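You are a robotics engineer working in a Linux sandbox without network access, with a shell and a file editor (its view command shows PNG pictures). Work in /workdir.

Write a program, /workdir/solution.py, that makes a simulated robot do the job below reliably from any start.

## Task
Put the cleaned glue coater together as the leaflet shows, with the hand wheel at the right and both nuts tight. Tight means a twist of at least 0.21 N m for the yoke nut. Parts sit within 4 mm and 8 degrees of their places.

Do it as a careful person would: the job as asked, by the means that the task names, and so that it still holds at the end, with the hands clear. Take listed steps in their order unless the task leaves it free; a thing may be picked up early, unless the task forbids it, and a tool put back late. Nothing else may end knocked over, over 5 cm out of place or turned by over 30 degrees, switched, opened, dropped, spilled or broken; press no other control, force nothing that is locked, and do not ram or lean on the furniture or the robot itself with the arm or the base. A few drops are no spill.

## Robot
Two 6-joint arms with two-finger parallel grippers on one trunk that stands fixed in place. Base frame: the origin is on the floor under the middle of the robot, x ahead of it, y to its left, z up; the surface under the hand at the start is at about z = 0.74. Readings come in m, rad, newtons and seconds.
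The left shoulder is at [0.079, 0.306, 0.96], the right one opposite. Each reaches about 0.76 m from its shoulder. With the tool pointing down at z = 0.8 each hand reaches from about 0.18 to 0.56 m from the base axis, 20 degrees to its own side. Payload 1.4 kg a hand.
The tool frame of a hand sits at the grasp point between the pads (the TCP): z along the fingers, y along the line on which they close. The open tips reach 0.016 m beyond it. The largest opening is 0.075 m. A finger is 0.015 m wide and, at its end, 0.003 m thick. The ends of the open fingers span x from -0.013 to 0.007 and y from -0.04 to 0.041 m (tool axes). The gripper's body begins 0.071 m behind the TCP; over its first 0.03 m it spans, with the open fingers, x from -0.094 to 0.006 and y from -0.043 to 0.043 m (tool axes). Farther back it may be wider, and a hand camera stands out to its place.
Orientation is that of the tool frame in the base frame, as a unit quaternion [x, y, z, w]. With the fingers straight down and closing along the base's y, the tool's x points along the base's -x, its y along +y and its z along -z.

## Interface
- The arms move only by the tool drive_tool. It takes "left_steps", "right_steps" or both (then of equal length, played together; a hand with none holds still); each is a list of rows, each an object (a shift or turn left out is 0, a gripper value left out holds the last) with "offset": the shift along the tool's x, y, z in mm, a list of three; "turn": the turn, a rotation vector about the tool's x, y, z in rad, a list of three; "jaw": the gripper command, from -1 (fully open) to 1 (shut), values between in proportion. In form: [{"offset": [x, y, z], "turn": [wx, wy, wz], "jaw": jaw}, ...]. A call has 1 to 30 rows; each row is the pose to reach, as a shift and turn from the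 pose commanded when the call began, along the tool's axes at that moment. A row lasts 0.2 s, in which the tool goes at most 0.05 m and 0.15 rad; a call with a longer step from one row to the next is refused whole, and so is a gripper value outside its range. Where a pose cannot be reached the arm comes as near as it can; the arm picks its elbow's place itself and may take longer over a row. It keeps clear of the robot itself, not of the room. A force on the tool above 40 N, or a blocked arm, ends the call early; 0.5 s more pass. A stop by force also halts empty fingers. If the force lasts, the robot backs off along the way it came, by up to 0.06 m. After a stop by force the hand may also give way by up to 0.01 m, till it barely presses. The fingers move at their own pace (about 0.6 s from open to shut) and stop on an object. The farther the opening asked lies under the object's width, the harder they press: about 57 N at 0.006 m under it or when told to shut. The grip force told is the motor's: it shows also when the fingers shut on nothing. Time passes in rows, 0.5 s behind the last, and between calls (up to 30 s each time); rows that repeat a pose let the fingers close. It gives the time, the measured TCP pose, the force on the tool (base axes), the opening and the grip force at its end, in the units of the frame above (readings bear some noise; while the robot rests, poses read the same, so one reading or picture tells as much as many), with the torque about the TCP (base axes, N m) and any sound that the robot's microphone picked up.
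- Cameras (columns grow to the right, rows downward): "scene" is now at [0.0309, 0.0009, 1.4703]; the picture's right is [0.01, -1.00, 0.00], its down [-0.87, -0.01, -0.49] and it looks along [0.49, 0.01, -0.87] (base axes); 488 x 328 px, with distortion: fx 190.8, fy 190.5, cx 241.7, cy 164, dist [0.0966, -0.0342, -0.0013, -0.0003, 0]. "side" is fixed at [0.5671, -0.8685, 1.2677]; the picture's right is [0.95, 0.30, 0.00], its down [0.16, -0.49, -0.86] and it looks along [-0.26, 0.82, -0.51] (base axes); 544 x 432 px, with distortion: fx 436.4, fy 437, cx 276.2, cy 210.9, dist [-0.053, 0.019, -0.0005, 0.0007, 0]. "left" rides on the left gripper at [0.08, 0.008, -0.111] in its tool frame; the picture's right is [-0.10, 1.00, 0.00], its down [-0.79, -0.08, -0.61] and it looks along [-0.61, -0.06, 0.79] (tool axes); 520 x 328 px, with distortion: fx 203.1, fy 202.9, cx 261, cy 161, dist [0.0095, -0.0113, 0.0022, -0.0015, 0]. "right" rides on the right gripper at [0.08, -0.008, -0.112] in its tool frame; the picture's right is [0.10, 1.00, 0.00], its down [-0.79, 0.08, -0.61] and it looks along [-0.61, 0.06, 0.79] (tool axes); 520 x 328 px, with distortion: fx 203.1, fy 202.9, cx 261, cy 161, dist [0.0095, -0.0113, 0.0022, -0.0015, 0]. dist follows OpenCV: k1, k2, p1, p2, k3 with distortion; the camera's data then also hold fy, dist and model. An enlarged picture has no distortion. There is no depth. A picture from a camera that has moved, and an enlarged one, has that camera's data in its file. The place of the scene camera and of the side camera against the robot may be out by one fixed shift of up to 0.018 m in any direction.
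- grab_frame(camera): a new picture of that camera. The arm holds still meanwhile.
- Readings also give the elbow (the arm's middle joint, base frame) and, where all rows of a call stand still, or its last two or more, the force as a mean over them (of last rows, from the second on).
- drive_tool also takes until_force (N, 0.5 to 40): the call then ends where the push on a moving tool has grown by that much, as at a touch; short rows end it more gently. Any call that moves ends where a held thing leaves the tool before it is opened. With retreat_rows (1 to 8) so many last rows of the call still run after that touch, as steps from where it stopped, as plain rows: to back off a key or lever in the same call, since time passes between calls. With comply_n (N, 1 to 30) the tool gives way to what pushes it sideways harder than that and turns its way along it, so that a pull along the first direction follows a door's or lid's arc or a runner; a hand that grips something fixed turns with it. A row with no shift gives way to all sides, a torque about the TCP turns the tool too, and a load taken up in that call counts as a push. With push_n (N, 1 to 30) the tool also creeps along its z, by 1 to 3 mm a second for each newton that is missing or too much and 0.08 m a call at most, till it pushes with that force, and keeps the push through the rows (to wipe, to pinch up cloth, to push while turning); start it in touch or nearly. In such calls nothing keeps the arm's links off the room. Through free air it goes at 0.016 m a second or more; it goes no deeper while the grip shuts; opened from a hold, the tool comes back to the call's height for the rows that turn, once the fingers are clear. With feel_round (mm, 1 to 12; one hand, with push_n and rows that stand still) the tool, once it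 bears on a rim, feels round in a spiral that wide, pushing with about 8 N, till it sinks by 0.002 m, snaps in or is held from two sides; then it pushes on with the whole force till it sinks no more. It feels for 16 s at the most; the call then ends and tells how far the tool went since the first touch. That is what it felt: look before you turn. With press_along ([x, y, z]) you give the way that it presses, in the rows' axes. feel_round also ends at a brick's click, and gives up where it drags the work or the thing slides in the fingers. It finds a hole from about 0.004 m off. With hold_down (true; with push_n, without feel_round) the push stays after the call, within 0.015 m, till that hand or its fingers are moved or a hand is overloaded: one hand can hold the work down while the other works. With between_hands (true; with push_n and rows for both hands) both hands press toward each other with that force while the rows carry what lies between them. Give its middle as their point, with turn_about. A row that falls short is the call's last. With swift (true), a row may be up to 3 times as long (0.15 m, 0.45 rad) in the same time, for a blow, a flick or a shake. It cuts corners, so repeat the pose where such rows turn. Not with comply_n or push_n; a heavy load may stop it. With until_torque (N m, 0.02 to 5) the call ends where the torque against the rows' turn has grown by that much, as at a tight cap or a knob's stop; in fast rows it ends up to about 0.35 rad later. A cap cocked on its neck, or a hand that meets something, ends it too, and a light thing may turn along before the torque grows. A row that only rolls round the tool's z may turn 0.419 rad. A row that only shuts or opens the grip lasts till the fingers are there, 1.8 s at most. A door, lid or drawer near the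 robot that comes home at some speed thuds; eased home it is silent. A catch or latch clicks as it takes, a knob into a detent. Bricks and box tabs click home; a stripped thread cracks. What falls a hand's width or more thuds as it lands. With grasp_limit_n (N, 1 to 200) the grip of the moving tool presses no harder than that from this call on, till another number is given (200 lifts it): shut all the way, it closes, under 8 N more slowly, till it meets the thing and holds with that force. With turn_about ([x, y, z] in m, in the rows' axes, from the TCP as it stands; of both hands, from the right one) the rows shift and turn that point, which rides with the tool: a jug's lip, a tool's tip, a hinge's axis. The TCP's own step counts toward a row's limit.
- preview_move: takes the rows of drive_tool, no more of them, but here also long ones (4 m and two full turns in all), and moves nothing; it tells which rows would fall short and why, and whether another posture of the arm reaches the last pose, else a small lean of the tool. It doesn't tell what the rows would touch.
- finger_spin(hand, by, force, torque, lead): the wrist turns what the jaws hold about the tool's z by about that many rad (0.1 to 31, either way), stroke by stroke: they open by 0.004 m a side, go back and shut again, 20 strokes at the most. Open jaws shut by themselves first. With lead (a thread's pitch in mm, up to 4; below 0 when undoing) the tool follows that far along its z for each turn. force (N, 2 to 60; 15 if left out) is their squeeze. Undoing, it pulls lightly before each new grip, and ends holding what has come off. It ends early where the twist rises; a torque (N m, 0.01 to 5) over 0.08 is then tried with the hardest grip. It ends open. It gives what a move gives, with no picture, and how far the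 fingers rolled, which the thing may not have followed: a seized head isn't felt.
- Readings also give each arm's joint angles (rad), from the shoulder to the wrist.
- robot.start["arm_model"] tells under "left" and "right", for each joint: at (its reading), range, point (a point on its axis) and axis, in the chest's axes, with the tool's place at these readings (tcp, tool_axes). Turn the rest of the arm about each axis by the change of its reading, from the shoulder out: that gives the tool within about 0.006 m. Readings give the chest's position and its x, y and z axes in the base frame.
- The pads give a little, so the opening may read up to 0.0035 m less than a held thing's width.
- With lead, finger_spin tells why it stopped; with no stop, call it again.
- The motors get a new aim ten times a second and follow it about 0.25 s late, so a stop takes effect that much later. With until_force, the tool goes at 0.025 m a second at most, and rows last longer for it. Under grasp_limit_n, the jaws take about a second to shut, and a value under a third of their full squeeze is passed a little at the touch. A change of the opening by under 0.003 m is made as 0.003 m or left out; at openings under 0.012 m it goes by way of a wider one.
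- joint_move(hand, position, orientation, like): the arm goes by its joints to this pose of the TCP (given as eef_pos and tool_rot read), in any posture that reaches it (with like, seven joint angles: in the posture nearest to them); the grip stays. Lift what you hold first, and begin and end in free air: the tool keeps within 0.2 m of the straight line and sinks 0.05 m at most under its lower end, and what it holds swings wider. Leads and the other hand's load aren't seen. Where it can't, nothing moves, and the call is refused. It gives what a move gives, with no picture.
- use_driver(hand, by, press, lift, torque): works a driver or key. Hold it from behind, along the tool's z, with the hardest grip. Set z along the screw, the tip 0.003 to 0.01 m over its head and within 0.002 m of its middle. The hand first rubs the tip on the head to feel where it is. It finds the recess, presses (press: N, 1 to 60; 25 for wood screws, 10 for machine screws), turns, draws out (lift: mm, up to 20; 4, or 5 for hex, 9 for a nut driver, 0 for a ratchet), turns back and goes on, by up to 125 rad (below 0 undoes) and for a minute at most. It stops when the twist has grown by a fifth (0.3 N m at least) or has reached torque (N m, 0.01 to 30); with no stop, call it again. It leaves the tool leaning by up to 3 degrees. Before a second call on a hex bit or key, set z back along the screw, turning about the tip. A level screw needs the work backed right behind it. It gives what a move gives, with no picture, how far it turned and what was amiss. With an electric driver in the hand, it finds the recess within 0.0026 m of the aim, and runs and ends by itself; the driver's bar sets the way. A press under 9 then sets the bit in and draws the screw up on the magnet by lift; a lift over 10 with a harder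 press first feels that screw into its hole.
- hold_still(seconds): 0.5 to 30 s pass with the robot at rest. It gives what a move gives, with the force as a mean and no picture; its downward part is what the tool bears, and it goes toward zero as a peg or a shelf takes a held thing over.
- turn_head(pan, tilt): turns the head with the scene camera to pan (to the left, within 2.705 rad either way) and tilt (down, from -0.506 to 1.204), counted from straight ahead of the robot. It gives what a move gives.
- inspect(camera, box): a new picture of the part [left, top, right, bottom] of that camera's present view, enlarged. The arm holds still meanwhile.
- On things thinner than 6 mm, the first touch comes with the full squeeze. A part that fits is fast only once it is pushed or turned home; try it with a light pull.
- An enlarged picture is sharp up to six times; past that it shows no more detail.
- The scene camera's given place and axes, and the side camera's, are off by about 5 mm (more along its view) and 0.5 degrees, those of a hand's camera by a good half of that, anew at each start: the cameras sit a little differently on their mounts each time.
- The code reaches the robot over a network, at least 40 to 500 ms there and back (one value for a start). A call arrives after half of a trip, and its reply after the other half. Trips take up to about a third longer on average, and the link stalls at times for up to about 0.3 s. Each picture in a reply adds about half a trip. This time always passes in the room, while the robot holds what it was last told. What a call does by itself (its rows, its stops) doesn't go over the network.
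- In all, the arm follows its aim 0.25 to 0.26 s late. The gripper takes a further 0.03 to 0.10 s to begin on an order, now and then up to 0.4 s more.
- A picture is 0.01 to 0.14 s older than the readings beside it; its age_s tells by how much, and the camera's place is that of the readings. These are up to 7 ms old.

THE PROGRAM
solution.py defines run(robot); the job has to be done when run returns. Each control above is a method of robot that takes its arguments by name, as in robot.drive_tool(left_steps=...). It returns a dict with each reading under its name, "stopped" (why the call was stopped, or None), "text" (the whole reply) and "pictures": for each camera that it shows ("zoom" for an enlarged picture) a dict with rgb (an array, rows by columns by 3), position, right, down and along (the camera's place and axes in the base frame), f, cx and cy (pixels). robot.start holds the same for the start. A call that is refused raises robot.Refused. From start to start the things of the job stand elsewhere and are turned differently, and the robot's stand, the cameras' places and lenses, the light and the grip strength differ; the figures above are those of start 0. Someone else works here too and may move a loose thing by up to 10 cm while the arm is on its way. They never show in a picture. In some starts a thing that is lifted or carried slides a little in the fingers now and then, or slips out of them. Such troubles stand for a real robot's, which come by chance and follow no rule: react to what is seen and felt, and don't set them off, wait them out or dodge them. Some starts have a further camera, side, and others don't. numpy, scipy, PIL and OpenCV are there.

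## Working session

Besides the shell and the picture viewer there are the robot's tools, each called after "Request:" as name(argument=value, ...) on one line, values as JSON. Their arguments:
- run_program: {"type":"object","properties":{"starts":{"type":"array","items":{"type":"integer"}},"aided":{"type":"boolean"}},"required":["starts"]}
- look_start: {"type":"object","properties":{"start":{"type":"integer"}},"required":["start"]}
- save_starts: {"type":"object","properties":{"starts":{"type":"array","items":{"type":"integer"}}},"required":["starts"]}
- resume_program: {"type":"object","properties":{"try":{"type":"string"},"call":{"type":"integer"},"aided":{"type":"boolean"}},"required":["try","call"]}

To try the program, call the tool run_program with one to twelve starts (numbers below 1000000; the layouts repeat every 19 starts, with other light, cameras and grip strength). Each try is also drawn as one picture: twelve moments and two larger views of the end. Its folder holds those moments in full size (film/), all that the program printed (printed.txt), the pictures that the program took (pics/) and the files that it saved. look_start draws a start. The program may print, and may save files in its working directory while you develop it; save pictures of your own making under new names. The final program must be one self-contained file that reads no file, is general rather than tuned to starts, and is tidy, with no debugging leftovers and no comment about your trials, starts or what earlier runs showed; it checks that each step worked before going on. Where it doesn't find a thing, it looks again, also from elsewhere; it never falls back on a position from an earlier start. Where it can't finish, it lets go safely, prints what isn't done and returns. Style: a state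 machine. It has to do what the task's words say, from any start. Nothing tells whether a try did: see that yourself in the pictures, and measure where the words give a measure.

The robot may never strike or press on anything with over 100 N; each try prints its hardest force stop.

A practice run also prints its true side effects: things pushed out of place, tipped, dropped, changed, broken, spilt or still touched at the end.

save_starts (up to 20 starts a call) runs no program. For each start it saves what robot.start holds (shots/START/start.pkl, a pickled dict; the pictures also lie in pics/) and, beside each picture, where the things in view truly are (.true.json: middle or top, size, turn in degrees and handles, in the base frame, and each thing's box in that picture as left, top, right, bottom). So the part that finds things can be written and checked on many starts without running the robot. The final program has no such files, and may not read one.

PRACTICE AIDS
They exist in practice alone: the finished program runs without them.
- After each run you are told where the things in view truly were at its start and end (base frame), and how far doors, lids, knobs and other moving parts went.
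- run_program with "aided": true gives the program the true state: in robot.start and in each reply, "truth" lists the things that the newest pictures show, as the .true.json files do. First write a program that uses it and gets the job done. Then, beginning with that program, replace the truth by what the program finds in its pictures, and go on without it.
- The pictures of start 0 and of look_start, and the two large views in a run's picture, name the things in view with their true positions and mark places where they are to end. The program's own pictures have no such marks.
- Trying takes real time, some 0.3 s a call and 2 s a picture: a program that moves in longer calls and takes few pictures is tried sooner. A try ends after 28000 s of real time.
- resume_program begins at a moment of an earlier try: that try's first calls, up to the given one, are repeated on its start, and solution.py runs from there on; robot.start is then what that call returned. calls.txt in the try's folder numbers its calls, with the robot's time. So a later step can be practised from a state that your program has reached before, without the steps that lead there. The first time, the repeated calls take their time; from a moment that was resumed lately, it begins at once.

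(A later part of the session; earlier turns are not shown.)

Request:
run_program(starts=[151,134,137,139,140,141,142,143,145,146,147,149])

```text
start 151: the program ran to its end; ended at 2347 s after 1017 calls; force stops 0; side effects: none; picture: runs/043_start151/film.png
truly, at the start (base frame, m): coater frame middle [0.556, 0.047, 0.814], turned -99.0 degrees; glue trough middle [0.371, 0.407, 0.76], turned 38.0 degrees; feed table middle [0.371, 0.203, 0.773], turned -100.0 degrees; steel roller middle [0.476, 0.354, 0.777], turned -90.0 degrees; rubber roller middle [0.556, 0.365, 0.777], turned -90.0 degrees; yoke middle [0.63, 0.355, 0.761], turned -90.0 degrees; lower bearing middle [0.517, -0.394, 0.755], turned -128.0 degrees; middle bearing middle [0.473, -0.202, 0.77], turned -174.0 degrees; upper bearing middle [0.368, -0.175, 0.761], turned -98.0 degrees; spring sleeve middle [0.339, -0.399, 0.75], turned -92.0 degrees; lower bearing middle [0.534, -0.098, 0.757], turned -82.0 degrees; middle bearing middle [0.43, -0.201, 0.77], turned -146.0 degrees; upper bearing middle [0.492, -0.251, 0.761], turned 147.0 degrees; spring sleeve middle [0.507, -0.298, 0.759], turned -138.0 degrees; yoke nut middle [0.601, -0.232, 0.757], turned 117.0 degrees; yoke nut middle [0.611, -0.356, 0.757], turned -125.0 degrees
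truly, at the end (base frame, m): coater frame middle [0.378, 0.061, 0.814], turned -97.0 degrees; glue trough middle [0.395, 0.059, 0.765], turned -97.0 degrees; feed table middle [0.342, 0.065, 0.778], turned -98.0 degrees; steel roller middle [0.395, 0.049, 0.784], turned -97.0 degrees; rubber roller middle [0.396, 0.059, 0.825], turned 83.0 degrees; yoke middle [0.396, 0.059, 0.867], turned -97.0 degrees; lower bearing middle [0.386, -0.019, 0.776], turned -97.0 degrees; middle bearing middle [0.405, 0.136, 0.805], turned 83.0 degrees; upper bearing middle [0.406, 0.136, 0.838], turned 83.0 degrees; spring sleeve middle [0.406, 0.136, 0.851], turned -30.0 degrees; lower bearing middle [0.406, 0.136, 0.776], turned -97.0 degrees; middle bearing middle [0.386, -0.02, 0.805], turned -97.0 degrees; upper bearing middle [0.386, -0.019, 0.838], turned 83.0 degrees; spring sleeve middle [0.385, -0.019, 0.851], turned -55.0 degrees; yoke nut middle [0.408, -0.022, 0.879], turned 119.0 degrees; yoke nut middle [0.383, 0.139, 0.879], turned -93.0 degrees
The glue coater is together and both nuts are tight.

start 134: the program ran to its end; ended at 2141 s after 1116 calls; force stops 0; side effects: none; picture: runs/043_start134/film.png
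truly, at the start (base frame, m): coater frame middle [0.485, 0.103, 0.814], turned -90.0 degrees; glue trough middle [0.308, 0.561, 0.76], turned 125.0 degrees; feed table middle [0.318, 0.332, 0.773], turned -179.0 degrees; steel roller middle [0.426, 0.404, 0.777], turned -90.0 degrees; rubber roller middle [0.506, 0.415, 0.777], turned -90.0 degrees; yoke middle [0.58, 0.405, 0.761], turned -90.0 degrees; lower bearing middle [0.317, -0.335, 0.757], turned 0.0 degrees; middle bearing middle [0.329, -0.285, 0.77], turned -101.0 degrees; upper bearing middle [0.316, -0.21, 0.761], turned -119.0 degrees; spring sleeve middle [0.487, -0.346, 0.759], turned 164.0 degrees; lower bearing middle [0.424, -0.083, 0.757], turned 20.0 degrees; middle bearing middle [0.387, -0.323, 0.77], turned -173.0 degrees; upper bearing middle [0.426, -0.225, 0.761], turned -113.0 degrees; spring sleeve middle [0.467, -0.287, 0.759], turned 23.0 degrees; yoke nut middle [0.779, -0.187, 0.748], turned -57.0 degrees; yoke nut middle [0.575, -0.252, 0.757], turned 157.0 degrees
truly, at the end (base frame, m): coater frame middle [0.39, 0.085, 0.814], turned -91.0 degrees; glue trough middle [0.407, 0.084, 0.765], turned -90.0 degrees; feed table middle [0.354, 0.086, 0.778], turned 89.0 degrees; steel roller middle [0.407, 0.074, 0.784], turned -91.0 degrees; rubber roller middle [0.408, 0.085, 0.825], turned 89.0 degrees; yoke middle [0.408, 0.086, 0.867], turned -91.0 degrees; lower bearing middle [0.406, 0.007, 0.776], turned -91.0 degrees; middle bearing middle [0.406, 0.006, 0.805], turned -91.0 degrees; upper bearing middle [0.409, 0.163, 0.838], turned -91.0 degrees; spring sleeve middle [0.405, 0.007, 0.851], turned 69.0 degrees; lower bearing middle [0.41, 0.163, 0.776], turned -91.0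 degrees; middle bearing middle [0.409, 0.163, 0.805], turned -91.0 degrees; upper bearing middle [0.406, 0.007, 0.838], turned -91.0 degrees; spring sleeve middle [0.409, 0.163, 0.851], turned 111.0 degrees; yoke nut middle [0.428, 0.006, 0.879], turned -5.0 degrees; yoke nut middle [0.387, 0.163, 0.879], turned -140.0 degrees
take: the lower bearing has slipped
check: the nut does not show in its seat
The glue coater is together and both nuts are tight.

start 137: the program ran to its end; ended at 1895 s after 977 calls; force stops 0; side effects: none; picture: runs/043_start137/film.png
truly, at the start (base frame, m): coater frame middle [0.477, 0.113, 0.814], turned 121.0 degrees; glue trough middle [0.312, 0.54, 0.76], turned -111.0 degrees; feed table middle [0.306, 0.324, 0.773], turned -139.0 degrees; steel roller middle [0.426, 0.404, 0.777], turned -90.0 degrees; rubber roller middle [0.506, 0.415, 0.777], turned -90.0 degrees; yoke middle [0.58, 0.405, 0.761], turned -90.0 degrees; lower bearing middle [0.359, -0.144, 0.757], turned -159.0 degrees; middle bearing middle [0.304, -0.31, 0.77], turned 28.0 degrees; upper bearing middle [0.33, -0.193, 0.761], turned 97.0 degrees; spring sleeve middle [0.428, -0.32, 0.759], turned 76.0 degrees; lower bearing middle [0.46, -0.083, 0.757], turned -132.0 degrees; middle bearing middle [0.392, -0.222, 0.77], turned -179.0 degrees; upper bearing middle [0.527, -0.198, 0.761], turned 16.0 degrees; spring sleeve middle [0.407, -0.275, 0.759], turned 50.0 degrees; yoke nut middle [0.593, -0.251, 0.757], turned -134.0 degrees; yoke nut middle [0.637, -0.307, 0.752], turned -71.0 degrees
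truly, at the end (base frame, m): coater frame middle [0.429, 0.108, 0.814], turned 123.0 degrees; glue trough middle [0.414, 0.099, 0.765], turned 123.0 degrees; feed table middle [0.459, 0.128, 0.778], turned 124.0 degrees; steel roller middle [0.407, 0.109, 0.784], turned 124.0 degrees; rubber roller middle [0.412, 0.1, 0.825], turned 123.0 degrees; yoke middle [0.414, 0.099, 0.867], turned -56.0 degrees; lower bearing middle [0.37, 0.164, 0.776], turned -56.0 degrees; middle bearing middle [0.37, 0.164, 0.805], turned 123.0 degrees; upper bearing middle [0.37, 0.164, 0.838], turned 123.0 degrees; spring sleeve middle [0.456, 0.032, 0.851], turned 11.0 degrees; lower bearing middle [0.457, 0.033, 0.776], turned -56.0 degrees; middle bearing middle [0.457, 0.033, 0.805], turned 123.0 degrees; upper bearing middle [0.456, 0.033, 0.838], turned 123.0 degrees; spring sleeve middle [0.37, 0.164, 0.851], turned 11.0 degrees; yoke nut middle [0.352, 0.151, 0.879], turned -65.0 degrees; yoke nut middle [0.475, 0.046, 0.879], turned -17.0 degrees
The glue coater is together and both nuts are tight.

start 139: the program ran to its end; ended at 1992 s after 1030 calls; force stops 0; side effects: none; picture: runs/043_start139/film.png
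truly, at the start (base frame, m): coater frame middle [0.544, 0.006, 0.814], turned 14.0 degrees; glue trough middle [0.359, 0.468, 0.756], turned -135.0 degrees; feed table middle [0.375, 0.158, 0.773], turned 145.0 degrees; steel roller middle [0.479, 0.275, 0.777], turned -84.0 degrees; rubber roller middle [0.558, 0.294, 0.777], turned -84.0 degrees; yoke middle [0.633, 0.292, 0.761], turned -84.0 degrees; lower bearing middle [0.329, -0.244, 0.757], turned -38.0 degrees; middle bearing middle [0.624, -0.432, 0.77], turned 127.0 degrees; upper bearing middle [0.329, -0.363, 0.761], turned -144.0 degrees; spring sleeve middle [0.382, -0.249, 0.759], turned -114.0 degrees; lower bearing middle [0.519, -0.205, 0.757], turned -41.0 degrees; middle bearing middle [0.396, -0.206, 0.77], turned 50.0 degrees; upper bearing middle [0.539, -0.379, 0.761], turned 27.0 degrees; spring sleeve middle [0.459, -0.337, 0.759], turned -61.0 degrees; yoke nut middle [0.638, -0.205, 0.757], turned -82.0 degrees; yoke nut middle [0.608, -0.378, 0.757], turned -156.0 degrees
truly, at the end (base frame, m): coater frame middle [0.428, 0.003, 0.814], turned 13.0 degrees; glue trough middle [0.424, 0.021, 0.765], turned -167.0 degrees; feed table middle [0.435, -0.032, 0.778], turned -167.0 degrees; steel roller middle [0.433, 0.023, 0.784], turned 13.0 degrees; rubber roller middle [0.423, 0.02, 0.825], turned -167.0 degrees; yoke middle [0.424, 0.02, 0.867], turned -167.0 degrees; lower bearing middle [0.347, 0.004, 0.776], turned 13.0 degrees; middle bearing middle [0.5, 0.038, 0.805], turned -167.0 degrees; upper bearing middle [0.348, 0.003, 0.838], turned 13.0 degrees; spring sleeve middle [0.348, 0.003, 0.851], turned 80.0 degrees; lower bearing middle [0.5, 0.038, 0.776], turned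 13.0 degrees; middle bearing middle [0.347, 0.003, 0.805], turned -167.0 degrees; upper bearing middle [0.499, 0.038, 0.838], turned -167.0 degrees; spring sleeve middle [0.499, 0.038, 0.851], turned -51.0 degrees; yoke nut middle [0.495, 0.059, 0.879], turned -86.0 degrees; yoke nut middle [0.352, -0.018, 0.879], turned -145.0 degrees
The glue coater is together and both nuts are tight.

start 140: the program ran to its end; ended at 2338 s after 1053 calls; force stops 0; side effects: none; picture: runs/043_start140/film.png
truly, at the start (base frame, m): coater frame middle [0.474, 0.114, 0.814], turned -80.0 degrees; glue trough middle [0.318, 0.427, 0.76], turned 7.0 degrees; feed table middle [0.339, 0.209, 0.757], turned -150.0 degrees; steel roller middle [0.426, 0.404, 0.777], turned -90.0 degrees; rubber roller middle [0.506, 0.415, 0.777], turned -90.0 degrees; yoke middle [0.58, 0.405, 0.761], turned -90.0 degrees; lower bearing middle [0.38, -0.323, 0.757], turned 33.0 degrees; middle bearing middle [0.31, -0.329, 0.77], turned -108.0 degrees; upper bearing middle [0.303, -0.187, 0.761], turned -1.0 degrees; spring sleeve middle [0.279, -0.097, 0.75], turned -30.0 degrees; lower bearing middle [0.439, -0.112, 0.757], turned -31.0 degrees; middle bearing middle [0.498, -0.335, 0.77], turned -70.0 degrees; upper bearing middle [0.498, -0.18, 0.761], turned -143.0 degrees; spring sleeve middle [0.414, -0.184, 0.759], turned 10.0 degrees; yoke nut middle [0.613, -0.171, 0.757], turned 49.0 degrees; yoke nut middle [0.602, -0.298, 0.757], turned -104.0 degrees
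truly, at the end (base frame, m): coater frame middle [0.373, 0.105, 0.814], turned -81.0 degrees; glue trough middle [0.392, 0.107, 0.765], turned -81.0 degrees; feed table middle [0.337, 0.099, 0.778], turned -81.0 degrees; steel roller middle [0.393, 0.097, 0.784], turned -81.0 degrees; rubber roller middle [0.391, 0.11, 0.825], turned 99.0 degrees; yoke middle [0.39, 0.108, 0.867], turned -81.0 degrees; lower bearing middle [0.379, 0.186, 0.776], turned -81.0 degrees; middle bearing middle [0.379, 0.185, 0.805], turned 99.0 degrees; upper bearing middle [0.403, 0.031, 0.838], turned -81.0 degrees; spring sleeve middle [0.379, 0.185, 0.851], turned -18.0 degrees; lower bearing middle [0.403, 0.031, 0.776], turned -81.0 degrees; middle bearing middle [0.403, 0.03, 0.805], turned -81.0 degrees; upper bearing middle [0.379, 0.185, 0.838], turned 99.0 degrees; spring sleeve middle [0.402, 0.031, 0.851], turned -93.0 degrees; yoke nut middle [0.425, 0.034, 0.879], turned -175.0 degrees; yoke nut middle [0.357, 0.182, 0.879], turned -81.0 degrees
set_down: the left arm was stopped: out of reach
The glue coater is together and both nuts are tight.

start 141: the program ran to its end; ended at 1906 s after 1071 calls; force stops 0; side effects: none; picture: runs/043_start141/film.png
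truly, at the start (base frame, m): coater frame middle [0.559, -0.006, 0.814], turned 150.0 degrees; glue trough middle [0.43, 0.38, 0.76], turned -90.0 degrees; feed table middle [0.393, 0.189, 0.773], turned 86.0 degrees; steel roller middle [0.526, 0.304, 0.777], turned -90.0 degrees; rubber roller middle [0.606, 0.315, 0.777], turned -90.0 degrees; yoke middle [0.68, 0.305, 0.761], turned -90.0 degrees; lower bearing middle [0.409, -0.183, 0.757], turned -167.0 degrees; middle bearing middle [0.563, -0.468, 0.75], turned -102.0 degrees; upper bearing middle [0.421, -0.383, 0.761], turned 135.0 degrees; spring sleeve middle [0.401, -0.231, 0.759], turned -88.0 degrees; lower bearing middle [0.545, -0.149, 0.757], turned 67.0 degrees; middle bearing middle [0.517, -0.258, 0.77], turned -113.0 degrees; upper bearing middle [0.506, -0.363, 0.761], turned 174.0 degrees; spring sleeve middle [0.609, -0.312, 0.759], turned 89.0 degrees; yoke nut middle [0.687, -0.215, 0.757], turned -64.0 degrees; yoke nut middle [0.768, -0.301, 0.748], turned -73.0 degrees
truly, at the end (base frame, m): coater frame middle [0.477, 0.009, 0.814], turned 153.0 degrees; glue trough middle [0.47, -0.006, 0.765], turned 153.0 degrees; feed table middle [0.493, 0.042, 0.778], turned 153.0 degrees; steel roller middle [0.458, -0.001, 0.784], turned 153.0 degrees; rubber roller middle [0.47, -0.007, 0.825], turned -27.0 degrees; yoke middle [0.47, -0.006, 0.867], turned 153.0 degrees; lower bearing middle [0.399, 0.028, 0.776], turned 153.0 degrees; middle bearing middle [0.539, -0.042, 0.805], turned -27.0 degrees; upper bearing middle [0.539, -0.043, 0.838], turned 153.0 degrees; spring sleeve middle [0.4, 0.028, 0.851], turned -140.0 degrees; lower bearing middle [0.539, -0.042, 0.776], turned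 153.0 degrees; middle bearing middle [0.399, 0.029, 0.805], turned -27.0 degrees; upper bearing middle [0.4, 0.028, 0.838], turned 153.0 degrees; spring sleeve middle [0.538, -0.043, 0.851], turned 87.0 degrees; yoke nut middle [0.39, 0.009, 0.879], turned 6.0 degrees; yoke nut middle [0.549, -0.022, 0.879], turned -36.0 degrees
The glue coater is together and both nuts are tight.

start 142: the program ran to its end; ended at 2076 s after 1078 calls; force stops 0; side effects: none; picture: runs/043_start142/film.png
truly, at the start (base frame, m): coater frame middle [0.466, 0.019, 0.814], turned -95.0 degrees; glue trough middle [0.322, 0.409, 0.76], turned -58.0 degrees; feed table middle [0.325, 0.25, 0.773], turned 83.0 degrees; steel roller middle [0.426, 0.304, 0.777], turned -90.0 degrees; rubber roller middle [0.506, 0.315, 0.777], turned -90.0 degrees; yoke middle [0.58, 0.305, 0.761], turned -90.0 degrees; lower bearing middle [0.366, -0.353, 0.757], turned -158.0 degrees; middle bearing middle [0.328, -0.201, 0.77], turned 133.0 degrees; upper bearing middle [0.482, -0.453, 0.758], turned 4.0 degrees; spring sleeve middle [0.278, -0.393, 0.75], turned -124.0 degrees; lower bearing middle [0.435, -0.171, 0.757], turned -72.0 degrees; middle bearing middle [0.565, -0.487, 0.75], turned 70.0 degrees; upper bearing middle [0.426, -0.347, 0.761], turned -44.0 degrees; spring sleeve middle [0.518, -0.409, 0.759], turned 14.0 degrees; yoke nut middle [0.686, -0.29, 0.748], turned 162.0 degrees; yoke nut middle [0.756, -0.364, 0.748], turned -100.0 degrees
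truly, at the end (base frame, m): coater frame middle [0.382, 0.019, 0.814], turned -95.0 degrees; glue trough middle [0.399, 0.018, 0.765], turned 86.0 degrees; feed table middle [0.345, 0.022, 0.778], turned 85.0 degrees; steel roller middle [0.399, 0.007, 0.784], turned -95.0 degrees; rubber roller middle [0.4, 0.019, 0.825], turned 85.0 degrees; yoke middle [0.399, 0.019, 0.867], turned -94.0 degrees; lower bearing middle [0.406, 0.096, 0.776], turned -95.0 degrees; middle bearing middle [0.393, -0.06, 0.805], turned 85.0 degrees; upper bearing middle [0.405, 0.096, 0.838], turned 85.0 degrees; spring sleeve middle [0.405, 0.096, 0.851], turned -147.0 degrees; lower bearing middle [0.394, -0.059, 0.776], turned -95.0 degrees; middle bearing middle [0.406, 0.096, 0.805], turned -95.0 degrees; upper bearing middle [0.393, -0.059, 0.838], turned -95.0 degrees; spring sleeve middle [0.393, -0.059, 0.851], turned 129.0 degrees; yoke nut middle [0.384, 0.097, 0.879], turned -161.0 degrees; yoke nut middle [0.415, -0.062, 0.879], turned -105.0 degrees
fit: the middle bearing has slipped
take: the feed table has slipped
The glue coater is together and both nuts are tight.

start 143: the program ran to its end; ended at 2672 s after 1274 calls; force stops 0; side effects: none; picture: runs/043_start143/film.png
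truly, at the start (base frame, m): coater frame middle [0.508, 0.06, 0.814], turned -83.0 degrees; glue trough middle [0.365, 0.421, 0.76], turned -115.0 degrees; feed table middle [0.396, 0.259, 0.773], turned 60.0 degrees; steel roller middle [0.478, 0.376, 0.777], turned -88.0 degrees; rubber roller middle [0.557, 0.39, 0.777], turned -88.0 degrees; yoke middle [0.632, 0.383, 0.761], turned -88.0 degrees; lower bearing middle [0.455, -0.169, 0.757], turned -55.0 degrees; middle bearing middle [0.342, -0.203, 0.77], turned -4.0 degrees; upper bearing middle [0.384, -0.294, 0.761], turned -49.0 degrees; spring sleeve middle [0.533, -0.402, 0.747], turned -16.0 degrees; lower bearing middle [0.538, -0.085, 0.757], turned -40.0 degrees; middle bearing middle [0.515, -0.195, 0.77], turned -90.0 degrees; upper bearing middle [0.492, -0.301, 0.761], turned -125.0 degrees; spring sleeve middle [0.584, -0.329, 0.759], turned -106.0 degrees; yoke nut middle [0.575, -0.209, 0.757], turned -125.0 degrees; yoke nut middle [0.657, -0.229, 0.757], turned -9.0 degrees
truly, at the end (base frame, m): coater frame middle [0.379, 0.051, 0.814], turned -83.0 degrees; glue trough middle [0.396, 0.052, 0.765], turned 97.0 degrees; feed table middle [0.343, 0.047, 0.778], turned -83.0 degrees; steel roller middle [0.398, 0.043, 0.784], turned -83.0 degrees; rubber roller middle [0.396, 0.054, 0.825], turned 97.0 degrees; yoke middle [0.396, 0.054, 0.867], turned -83.0 degrees; lower bearing middle [0.406, -0.025, 0.776], turned -83.0 degrees; middle bearing middle [0.406, -0.025, 0.805], turned -83.0 degrees; upper bearing middle [0.387, 0.13, 0.838], turned -83.0 degrees; spring sleeve middle [0.388, 0.13, 0.851], turned 171.0 degrees; lower bearing middle [0.388, 0.131, 0.776], turned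 -83.0 degrees; middle bearing middle [0.387, 0.131, 0.805], turned -83.0 degrees; upper bearing middle [0.405, -0.025, 0.838], turned -83.0 degrees; spring sleeve middle [0.405, -0.025, 0.851], turned -145.0 degrees; yoke nut middle [0.427, -0.022, 0.879], turned 85.0 degrees; yoke nut middle [0.366, 0.128, 0.879], turned -2.0 degrees
fit: the sleeve does not go in
fit: the sleeve does not go in
The glue coater is together and both nuts are tight.

start 145: the program ran to its end; ended at 1890 s after 955 calls; force stops 0; side effects: none; picture: runs/043_start145/film.png
truly, at the start (base frame, m): coater frame middle [0.555, 0.015, 0.814], turned -90.0 degrees; glue trough middle [0.374, 0.444, 0.76], turned 104.0 degrees; feed table middle [0.37, 0.126, 0.769], turned 102.0 degrees; steel roller middle [0.48, 0.325, 0.777], turned -87.0 degrees; rubber roller middle [0.559, 0.34, 0.777], turned -87.0 degrees; yoke middle [0.634, 0.334, 0.761], turned -87.0 degrees; lower bearing middle [0.531, -0.43, 0.757], turned 99.0 degrees; middle bearing middle [0.343, -0.199, 0.77], turned 53.0 degrees; upper bearing middle [0.417, -0.232, 0.761], turned 85.0 degrees; spring sleeve middle [0.466, -0.243, 0.759], turned -39.0 degrees; lower bearing middle [0.525, -0.154, 0.757], turned 110.0 degrees; middle bearing middle [0.366, -0.341, 0.77], turned -151.0 degrees; upper bearing middle [0.48, -0.316, 0.761], turned 72.0 degrees; spring sleeve middle [0.524, -0.326, 0.759], turned -128.0 degrees; yoke nut middle [0.634, -0.177, 0.757], turned -10.0 degrees; yoke nut middle [0.641, -0.233, 0.757], turned 18.0 degrees
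truly, at the end (base frame, m): coater frame middle [0.371, 0.036, 0.814], turned -89.0 degrees; glue trough middle [0.39, 0.035, 0.765], turned -90.0 degrees; feed table middle [0.335, 0.036, 0.778], turned 90.0 degrees; steel roller middle [0.389, 0.026, 0.784], turned -89.0 degrees; rubber roller middle [0.389, 0.038, 0.825], turned 91.0 degrees; yoke middle [0.389, 0.036, 0.867], turned -89.0 degrees; lower bearing middle [0.39, -0.043, 0.776], turned 91.0 degrees; middle bearing middle [0.388, 0.114, 0.805], turned 91.0 degrees; upper bearing middle [0.39, -0.043, 0.838], turned 91.0 degrees; spring sleeve middle [0.39, -0.043, 0.851], turned 66.0 degrees; lower bearing middle [0.388, 0.114, 0.776], turned 91.0 degrees; middle bearing middle [0.39, -0.043, 0.805], turned -89.0 degrees; upper bearing middle [0.388, 0.114, 0.838], turned 91.0 degrees; spring sleeve middle [0.388, 0.114, 0.851], turned 141.0 degrees; yoke nut middle [0.412, -0.042, 0.879], turned -41.0 degrees; yoke nut middle [0.367, 0.114, 0.879], turned -12.0 degrees
The glue coater is together and both nuts are tight.

start 146: the program ran to its end; ended at 2143 s after 1059 calls; force stops 0; side effects: none; picture: runs/043_start146/film.png
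truly, at the start (base frame, m): coater frame middle [0.567, 0.008, 0.814], turned -173.0 degrees; glue trough middle [0.407, 0.406, 0.76], turned -87.0 degrees; feed table middle [0.429, 0.2, 0.773], turned -108.0 degrees; steel roller middle [0.531, 0.307, 0.777], turned -85.0 degrees; rubber roller middle [0.61, 0.325, 0.777], turned -85.0 degrees; yoke middle [0.685, 0.321, 0.761], turned -85.0 degrees; lower bearing middle [0.549, -0.232, 0.757], turned 138.0 degrees; middle bearing middle [0.406, -0.349, 0.77], turned 166.0 degrees; upper bearing middle [0.41, -0.405, 0.761], turned -173.0 degrees; spring sleeve middle [0.466, -0.405, 0.759], turned 99.0 degrees; lower bearing middle [0.524, -0.144, 0.757], turned 5.0 degrees; middle bearing middle [0.405, -0.263, 0.77], turned 120.0 degrees; upper bearing middle [0.584, -0.398, 0.761], turned -38.0 degrees; spring sleeve middle [0.503, -0.281, 0.759], turned -93.0 degrees; yoke nut middle [0.685, -0.231, 0.757], turned 65.0 degrees; yoke nut middle [0.708, -0.375, 0.757], turned -101.0 degrees
truly, at the end (base frame, m): coater frame middle [0.489, 0.035, 0.814], turned 178.0 degrees; glue trough middle [0.49, 0.018, 0.765], turned 178.0 degrees; feed table middle [0.49, 0.071, 0.778], turned 178.0 degrees; steel roller middle [0.477, 0.017, 0.784], turned 178.0 degrees; rubber roller middle [0.487, 0.017, 0.825], turned -2.0 degrees; yoke middle [0.489, 0.017, 0.867], turned 178.0 degrees; lower bearing middle [0.41, 0.019, 0.776], turned 178.0 degrees; middle bearing middle [0.567, 0.015, 0.805], turned 178.0 degrees; upper bearing middle [0.41, 0.019, 0.838], turned -2.0 degrees; spring sleeve middle [0.41, 0.019, 0.851], turned 109.0 degrees; lower bearing middle [0.567, 0.015, 0.776], turned -2.0 degrees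; middle bearing middle [0.41, 0.02, 0.805], turned 178.0 degrees; upper bearing middle [0.566, 0.014, 0.838], turned -2.0 degrees; spring sleeve middle [0.566, 0.015, 0.851], turned -116.0 degrees; yoke nut middle [0.41, -0.002, 0.879], turned 130.0 degrees; yoke nut middle [0.568, 0.037, 0.879], turned -92.0 degrees
The glue coater is together and both nuts are tight.

start 147: the program ran to its end; ended at 2554 s after 1072 calls; force stops 0; side effects: none; picture: runs/043_start147/film.png
truly, at the start (base frame, m): coater frame middle [0.541, 0.049, 0.814], turned -16.0 degrees; glue trough middle [0.392, 0.521, 0.758], turned 169.0 degrees; feed table middle [0.394, 0.156, 0.757], turned -176.0 degrees; steel roller middle [0.478, 0.352, 0.777], turned -91.0 degrees; rubber roller middle [0.558, 0.361, 0.777], turned -91.0 degrees; yoke middle [0.632, 0.349, 0.761], turned -91.0 degrees; lower bearing middle [0.355, -0.142, 0.757], turned -10.0 degrees; middle bearing middle [0.341, -0.226, 0.77], turned -7.0 degrees; upper bearing middle [0.51, -0.415, 0.75], turned 67.0 degrees; spring sleeve middle [0.597, -0.4, 0.75], turned 136.0 degrees; lower bearing middle [0.481, -0.131, 0.757], turned 6.0 degrees; middle bearing middle [0.373, -0.31, 0.77], turned 69.0 degrees; upper bearing middle [0.453, -0.289, 0.761], turned 140.0 degrees; spring sleeve middle [0.571, -0.272, 0.759], turned 21.0 degrees; yoke nut middle [0.726, -0.182, 0.748], turned 148.0 degrees; yoke nut middle [0.598, -0.335, 0.757], turned 18.0 degrees
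truly, at the end (base frame, m): coater frame middle [0.42, 0.031, 0.814], turned -16.0 degrees; glue trough middle [0.425, 0.047, 0.765], turned 164.0 degrees; feed table middle [0.409, -0.004, 0.778], turned 164.0 degrees; steel roller middle [0.434, 0.046, 0.784], turned -16.0 degrees; rubber roller middle [0.423, 0.049, 0.825], turned 164.0 degrees; yoke middle [0.426, 0.048, 0.867], turned 164.0 degrees; lower bearing middle [0.35, 0.071, 0.776], turned -16.0 degrees; middle bearing middle [0.35, 0.071, 0.805], turned -16.0 degrees; upper bearing middle [0.499, 0.027, 0.838], turned 164.0 degrees; spring sleeve middle [0.499, 0.026, 0.851], turned -76.0 degrees; lower bearing middle [0.501, 0.027, 0.776], turned -16.0 degrees; middle bearing middle [0.501, 0.027, 0.805], turned 164.0 degrees; upper bearing middle [0.35, 0.07, 0.838], turned 164.0 degrees; spring sleeve middle [0.35, 0.07, 0.851], turned 46.0 degrees; yoke nut middle [0.506, 0.048, 0.879], turned 168.0 degrees; yoke nut middle [0.344, 0.049, 0.879], turned 42.0 degrees
take: the left arm was stopped: stopped in row 5 (left hand): the held thing left the tool; the commanded pose is now the measured one
The glue coater is together and both nuts are tight.

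start 149: the program ran to its end; ended at 2607 s after 1194 calls; force stops 0; side effects: none; picture: runs/043_start149/film.png
truly, at the start (base frame, m): coater frame middle [0.563, 0.014, 0.814], turned -149.0 degrees; glue trough middle [0.43, 0.38, 0.76], turned -90.0 degrees; feed table middle [0.411, 0.222, 0.773], turned -173.0 degrees; steel roller middle [0.526, 0.304, 0.777], turned -90.0 degrees; rubber roller middle [0.606, 0.315, 0.777], turned -90.0 degrees; yoke middle [0.68, 0.305, 0.761], turned -90.0 degrees; lower bearing middle [0.509, -0.174, 0.757], turned 14.0 degrees; middle bearing middle [0.44, -0.475, 0.756], turned -179.0 degrees; upper bearing middle [0.455, -0.268, 0.761], turned 62.0 degrees; spring sleeve middle [0.436, -0.173, 0.759], turned 100.0 degrees; lower bearing middle [0.565, -0.175, 0.757], turned -90.0 degrees; middle bearing middle [0.444, -0.308, 0.77], turned 93.0 degrees; upper bearing middle [0.539, -0.41, 0.761], turned 58.0 degrees; spring sleeve middle [0.509, -0.318, 0.759], turned -64.0 degrees; yoke nut middle [0.626, -0.228, 0.757], turned -97.0 degrees; yoke nut middle [0.793, -0.265, 0.748], turned 136.0 degrees
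truly, at the end (base frame, m): coater frame middle [0.474, 0.021, 0.814], turned -146.0 degrees; glue trough middle [0.484, 0.006, 0.765], turned -146.0 degrees; feed table middle [0.453, 0.05, 0.778], turned -144.0 degrees; steel roller middle [0.473, -0.001, 0.784], turned -146.0 degrees; rubber roller middle [0.482, 0.005, 0.825], turned -146.0 degrees; yoke middle [0.484, 0.006, 0.867], turned -145.0 degrees; lower bearing middle [0.419, -0.038, 0.776], turned 34.0 degrees; middle bearing middle [0.549, 0.05, 0.805], turned 34.0 degrees; upper bearing middle [0.419, -0.038, 0.838], turned 34.0 degrees; spring sleeve middle [0.419, -0.038, 0.851], turned 105.0 degrees; lower bearing middle [0.548, 0.05, 0.776], turned -146.0 degrees; middle bearing middle [0.419, -0.038, 0.805], turned -146.0 degrees; upper bearing middle [0.548, 0.05, 0.838], turned 34.0 degrees; spring sleeve middle [0.549, 0.05, 0.851], turned -46.0 degrees; yoke nut middle [0.432, -0.056, 0.879], turned 100.0 degrees; yoke nut middle [0.536, 0.068, 0.879], turned 123.0 degrees
pull: the left arm was stopped: stopped in row 5 (left hand): the arm was blocked; the commanded pose is now the measured one
take: the middle bearing does not sit right in the fingers
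The glue coater is together and both nuts are tight.
```

```bash
cd /workdir && cmp solution.py src_043/final.txt && cmp solution.py runs/043_start151/solution.py && echo SAME && wc -l solution.py && python3 -m py_compile solution.py && echo compiled; grep -nE "open\(|pickle|truth|imwrite|np\.load|np\.save" solution.py | head; ls runs | grep '^043'; ls runs/043_start143; cat grade.py
```

```text
SAME
3119 solution.py
compiled
043_start134
043_start137
043_start139
043_start140
043_start141
043_start142
043_start143
043_start145
043_start146
043_start147
043_start149
043_start151
calls.txt
film
film.png
pics
printed.txt
solution.py
import numpy as np,sys
# order: frame trough feed steel rubber yoke L M U S L M U S N N ; each x y z yaw (mm, deg)
def grade(name,txt):
    v=np.array(txt.split(),float).reshape(-1,4); assert len(v)==16
    a=np.radians(v[0,3]); R=np.array([[np.cos(a),-np.sin(a)],[np.sin(a),np.cos(a)]])
    loc=(v[:,:2]-v[0,:2])@R-(0,17.8); yaw=v[:,3]-v[0,3]
    want=[None,(0,0,765,180),(0,-54,778,180),(11,0,784,360),(0,0,825,180),(0,0,867,180)]+[(78,0,776,180),(78,0,805,180),(78,0,838,180),(78,0,851,0)]*2+[(78,22,879,0)]*2
    d=[];t=[];sides={}
    for k in range(1,16):
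        x,y,z,s=want[k]; sg=np.sign(loc[k,0]) if k>5 else 1
        if k>5: sides[z]=sides.get(z,0)+sg
        d.append(np.linalg.norm([loc[k,0]-sg*x,loc[k,1]-sg*y,v[k,2]-z])); t.append(abs((yaw[k]+s/2)%s-s/2) if s else 0)
    print(name,'worst mm %.1f (part %d)'%(max(d),np.argmax(d)+1),'worst deg %.0f'%max(t),'one per side',not any(sides.values()))
if __name__=='__main__':
  for l in sys.stdin:
    if l.strip(): grade(*l.split(':'))
```

View /workdir/runs/043_start143/film.png

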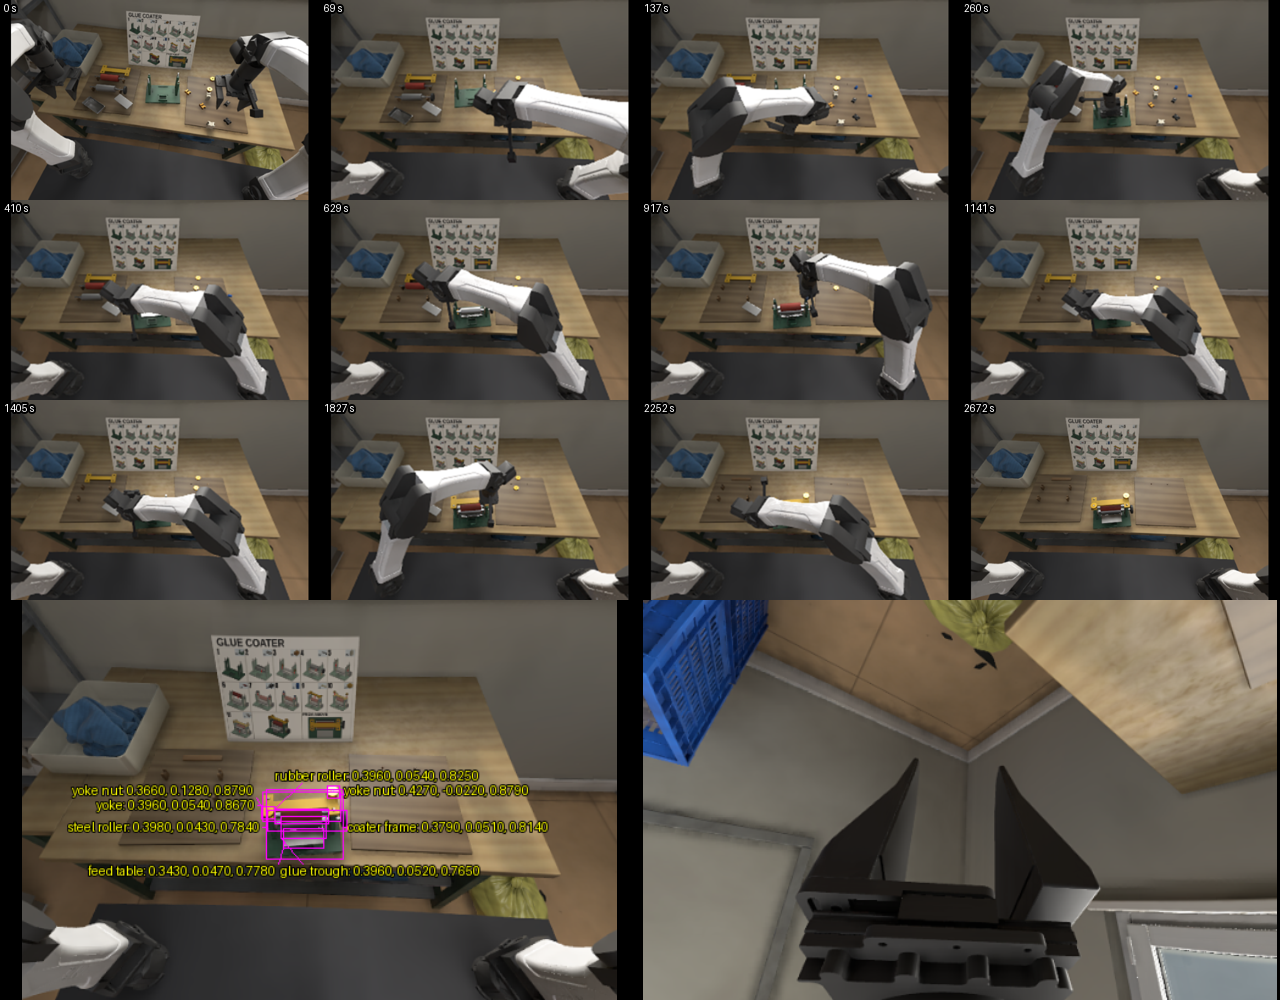

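```bash
cd /workdir && ls runs/043_start143/film; tail -n 25 runs/043_start143/printed.txt | cut -c1-400; echo ----; tail -n 3 runs/043_start143/calls.txt | cut -c1-300; ls runs/043_start143/pics | tail -n 5; find runs/043_start143 -name '*true*' | head -3; echo; for d in runs/043_*; do echo "== $d"; tail -n 2 $d/printed.txt | cut -c1-200; done
```

```text
00_0s.png
01_69s.png
02_137s.png
03_260s.png
04_410s.png
05_629s.png
06_917s.png
07_1141s.png
08_1405s.png
09_1827s.png
10_2252s.png
11_2672s.png
fit: the sleeve does not go in
fit: the sleeve does not go in
The glue coater is together and both nuts are tight.
----
1272 2660.4 s inspect
1273 2668.0 s drive_tool
1274 2671.9 s drive_tool
988_zoom.png
996_zoom.json
996_zoom.png
997_zoom.json
997_zoom.png

== runs/043_start134
check: the nut does not show in its seat
The glue coater is together and both nuts are tight.
== runs/043_start137
The glue coater is together and both nuts are tight.
== runs/043_start139
The glue coater is together and both nuts are tight.
== runs/043_start140
set_down: the left arm was stopped: out of reach
The glue coater is together and both nuts are tight.
== runs/043_start141
The glue coater is together and both nuts are tight.
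== runs/043_start142
take: the feed table has slipped
The glue coater is together and both nuts are tight.
== runs/043_start143
fit: the sleeve does not go in
The glue coater is together and both nuts are tight.
== runs/043_start145
The glue coater is together and both nuts are tight.
== runs/043_start146
The glue coater is together and both nuts are tight.
== runs/043_start147
take: the left arm was stopped: stopped in row 5 (left hand): the held thing left the tool; the commanded pose is now the measured one
The glue coater is together and both nuts are tight.
== runs/043_start149
take: the middle bearing does not sit right in the fingers
The glue coater is together and both nuts are tight.
== runs/043_start151
The glue coater is together and both nuts are tight.
```

```bash
cd /workdir && sed -n 1,40p solution.py; echo ...; grep -n '#' solution.py | grep -iE 'start [0-9]|trial|run [0-9]|earlier|debug|todo|was seen|in practice' | head; echo ...; tail -n 150 solution.py
```

```text
"""Puts the glue coater together as its leaflet shows.

Every part is known by its shape alone.  The head camera finds the parts, a
hand's camera measures each one before it is gripped and again, against the
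frame, before it is fitted.  A state machine takes the leaflet's steps in
order and checks each of them in a picture.
"""
import copy
import enum
import itertools
import types

import cv2
import numpy as np
from scipy.spatial import ConvexHull, cKDTree
from scipy.spatial.transform import Rotation

MM = 1e-3
DEG = np.pi / 180
EX, EY, EZ = np.eye(3)


# ---------------------------------------------------------------- poses

def rot(vector):
    """Rotation matrix of a rotation vector."""
    return cv2.Rodrigues(np.asarray(vector, float).reshape(3, 1))[0]


def rotvec(matrix):
    return Rotation.from_matrix(matrix[:3, :3]).as_rotvec()


def angle_between(A, B):
    """Angle by which the axes of two poses differ."""
    trace = np.sum(A[:3, :3] * B[:3, :3])
    return float(np.arccos(np.clip((trace - 1) / 2, -1, 1)))


def pose(p=(0, 0, 0), R=None):
...
...
        arm = self.arm
        arm.move(shifted(arm.tool, self.leg.start.lift * EZ))
        view = arm.look(extent(self.thing.kind.shape, arm.load), 6 * MM)
        if not measure_grip(arm, self.bench, view, 2 * MM) and arm.gap < 3 * MM:
            raise Trouble(f"the {self.thing.kind.name} is not in the fingers")
        return State.FIT if isinstance(self.leg.goal, SeatStation) else State.SET_DOWN

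    def put(self, arm, rest, tool):
        """Sets the held part down in a pose that the tool was to reach."""
        thing = arm.held
        goal = thing.kind.nearest(rest, tool @ arm.grip)
        if thing.kind.axis is not None:
            goal[:3, :3] = swing(tool[:3, :3] @ arm.grip[:3, :3] @ thing.kind.axis,
                                 goal[:3, :3] @ thing.kind.axis) @ tool[:3, :3] @ arm.grip[:3, :3]
        arm.travel(self.bench, shifted(goal, LIFT * EZ) @ inv(arm.grip))
        measure_grip(arm, self.bench, arm.look(extent(thing.kind.shape, arm.load), 8 * MM), 1.5 * MM)
        arm.press((shifted(goal, -3 * MM * EZ) @ inv(arm.grip), NO_PUSH), pace=5 * MM)
        self.let_go(arm, self.leg.opening)
        thing.T = shifted(goal, (thing.place - goal[:3, 3]) * (1, 1, 0))

    def set_down(self):
        self.put(self.arm, self.leg.goal.T, self.leg.leave)
        self.detours += 1
        return State.CHOOSE

    def fit(self):
        """Brings the held part into its seat and lets go of it."""
        fitting = Fitting(self.arm, self.bench, self.leg)
        fitting.enter()
        fitting.lower()
        self.let_go(self.arm, self.leg.width + fitting.seat.spare)
        self.seat = fitting.seat
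        return State.CHECK

    def check(self):
        """Looks whether the part that was let go sits in its seat."""
        bench, thing, seat = self.bench, self.thing, self.seat
        seat.tries += 1
        busy = [arm for arm in self.arms if not arm.parked]
        T = find_in_seat(busy[0] if busy else self.free_arm(seat.tries % 2), bench, thing, seat)
        if T is None:
            raise Lost(f"the {thing.kind.name} does not show in its seat", thing if seat.tries % 2 == 0 else None)
        if seat.off(inv(bench.frame.T) @ T) >= 1:
            thing.T, thing.inspected = T, True
            self.detours += 1
            return State.CHOOSE
        thing.seat, seat.thing, self.detours = seat, thing, 0
        thing.T = shifted(thing.T, (T[:3, 3] - thing.place) * (0.6, 0.6, 1 if thing.kind is NUT else 0.6))
        if thing.kind is NUT:
            self.slack_nuts = [seat] + [t.seat for t in bench.things if t.kind is NUT and t.seat and t is not thing]
        return State.CHOOSE

    def screw(self):
        """Tightens a nut; the first one is tried again after the second."""
        seat = self.slack_nuts[0]
        strokes = plan_strokes(self.bench, self.linkages, seat)
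        if not strokes:
            raise Trouble("no arm can turn the nut")
        arm, tools = strokes[int(self.detours) % len(strokes)]
        Screwing(self.free_arm(arm), self.bench, seat, tools).tighten()
        self.detours = 0
        self.slack_nuts.pop(0)
        return State.CHOOSE

    def recover(self):
        """Empties the hands and takes them clear of the work."""
        if not self.calibrated:
            return State.SURVEY
        self.in_doubt = True
        for arm in self.arms:
            if not arm.parked:
                self.empty(arm)
        return State.CHOOSE

    def empty(self, arm):
        """Sets down what a hand still holds, and draws the hand back."""
        bench, thing = self.bench, arm.held
        arm.relax()
        if thing is bench.frame:
            return self.let_go(arm, self.leg.opening)
        if thing and arm.gap < 3 * MM:
            view = arm.look(extent(thing.kind.shape, arm.load), 8 * MM)
            if self.leg.width > 6 * MM or not measure_grip(arm, bench, view, 2 * MM):
                bench.things.remove(thing)
                thing = arm.held = None
        if not thing:
            if arm.opening < arm.gap - 3 * MM:
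                arm.set_jaws(min(arm.gap + 12 * MM, WIDEST))
            return arm.withdraw(35 * MM)
        lift = bench.frame.place[2] + STUD_TOP * MM + 10 * MM if bench.in_frame(arm.load) else TABLE_Z + LIFT
        arm.press((shifted(arm.tool, max(lift - thing.kind.lowest(arm.load), 0) * EZ), NO_PUSH), pace=5 * MM)
        measure_grip(arm, bench, arm.look(extent(thing.kind.shape, arm.load), 10 * MM), 3 * MM)
        rest = plan_release(bench, arm.linkage, thing, arm.grip, self.leg.opening, self.leg.start.T)
        if not rest:
            raise Trouble(f"there is no place to set the {thing.kind.name} down")
        self.put(arm, *rest)

    def search(self):
        """Looks over the bench anew with the head and, for a part that it does not see, with the hands."""
        bench = self.bench
        for arm in self.arms:
            arm.park(bench)
        view = self.head.look(WORK_AREA.corners)
        if follow_frame(view, bench) and len(bench.assembly()) == 1:
            self.berth, self.pulls = berth(bench), 0
        suspects = review(view, bench)
        self.in_doubt, seats = False, self.open_seats()
        if not seats or bench.loose(seats[0].kind):
            return State.CHOOSE
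        kind = seats[0].kind
        suspects = [(merit, thing) for merit, thing in suspects if thing.kind is kind]
        around = apply(bench.frame.T, np.array([(0, 0.1, 0), (0, -0.1, 0), (0.13, 0, 0), (-0.13, 0, 0)]))
        places = [*around, *(apply(T, (x, 0, 0)) for T in bench.mats for x in (-0.1, 0.12))]
        for place in places * all(merit < 0.48 for merit, _ in suspects):
            arm = self.nearer_arm(place)
            for _ in tour(arm, bench, Thing(SLEEVE, pose(place + 0.02 * EZ)), 1, steep=3):
                scan = Scan(arm.look(place[None], 0.12), bench)
                scan.unknown *= silhouette(scan.view, SEARCH_AREA, pose(place))
                suspects += [found for found in scan.candidates(kind, 1) if scan.is_new(found[1])]
            if any(merit > Scan.LIKELY for merit, _ in suspects):
                break
        merit, suspect = max(suspects, key=lambda s: s[0], default=(0, None))
        self.thing = reclaim(view, bench, kind, max(merit, Scan.LIKELY))
        if suspect and not self.thing:
            self.thing = suspect
            bench.things.append(suspect)
        return State.INSPECT if self.thing else State.CHOOSE

    def finish(self):
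        """Leaves both hands empty and clear of the work."""
        for arm in self.arms if self.bench else ():
            if arm.held:
                below = self.bench.height_of(arm.held.kind, arm.load) if arm.held is not self.bench.frame else 0
                for _ in range(int(below / (5 * MM)) + 2):
                    height = arm.tool[2, 3]
                    arm.press((shifted(arm.tool, -5 * MM * EZ), NO_PUSH))
                    if height - arm.tool[2, 3] < 1.5 * MM:
                        break
                self.let_go(arm, self.leg.opening)
            arm.park(self.bench)
        return State.END

    def report(self):
        missing = [seat.kind.name for step in self.steps for seat in step if not seat.thing]
        missing += ["tightening a nut"] * len(self.slack_nuts)
        print("Not done: " + ", ".join(missing) if missing else "The glue coater is together and both nuts are tight.")


def run(robot):
    Job(robot).run()
```

```bash
cd /workdir && for d in runs/043_*; do echo "== $d"; cat $d/printed.txt | cut -c1-220; done; grep -n "has slipped" -B8 solution.py | head -60
```

```text
== runs/043_start134
take: the lower bearing has slipped
check: the nut does not show in its seat
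The glue coater is together and both nuts are tight.
== runs/043_start137
The glue coater is together and both nuts are tight.
== runs/043_start139
The glue coater is together and both nuts are tight.
== runs/043_start140
set_down: the left arm was stopped: out of reach
The glue coater is together and both nuts are tight.
== runs/043_start141
The glue coater is together and both nuts are tight.
== runs/043_start142
fit: the middle bearing has slipped
take: the feed table has slipped
The glue coater is together and both nuts are tight.
== runs/043_start143
fit: the sleeve does not go in
fit: the sleeve does not go in
The glue coater is together and both nuts are tight.
== runs/043_start145
The glue coater is together and both nuts are tight.
== runs/043_start146
The glue coater is together and both nuts are tight.
== runs/043_start147
take: the left arm was stopped: stopped in row 5 (left hand): the held thing left the tool; the commanded pose is now the measured one
The glue coater is together and both nuts are tight.
== runs/043_start149
pull: the left arm was stopped: stopped in row 5 (left hand): the arm was blocked; the commanded pose is now the measured one
take: the middle bearing does not sit right in the fingers
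The glue coater is together and both nuts are tight.
== runs/043_start151
The glue coater is together and both nuts are tight.
1657-        for part in self._rows(np.clip(aims, LIMITS[:, 0] + 0.004, LIMITS[:, 1] - 0.004)):
1658-            back = inv(self.linkage.read_tool(self.aim))
1659-            steps = back @ self.linkage.read_tool(part)
1660-            rows = [{"offset": (T[:3, 3] / MM).tolist(), "turn": rotvec(T).tolist(), "jaw": jaw} for T in steps]
1661-            self._ask(self.robot.drive_tool, **{self.hand + "_steps": rows}, **options)
1662-            self.aim = None if self.stopped else part[-1]
1663-            if self.held and self.gap < self.held_gap - 4 * MM:
1664-                self.held_gap = self.gap
1665:                raise Slipped(f"the {self.held.kind.name} has slipped")
```

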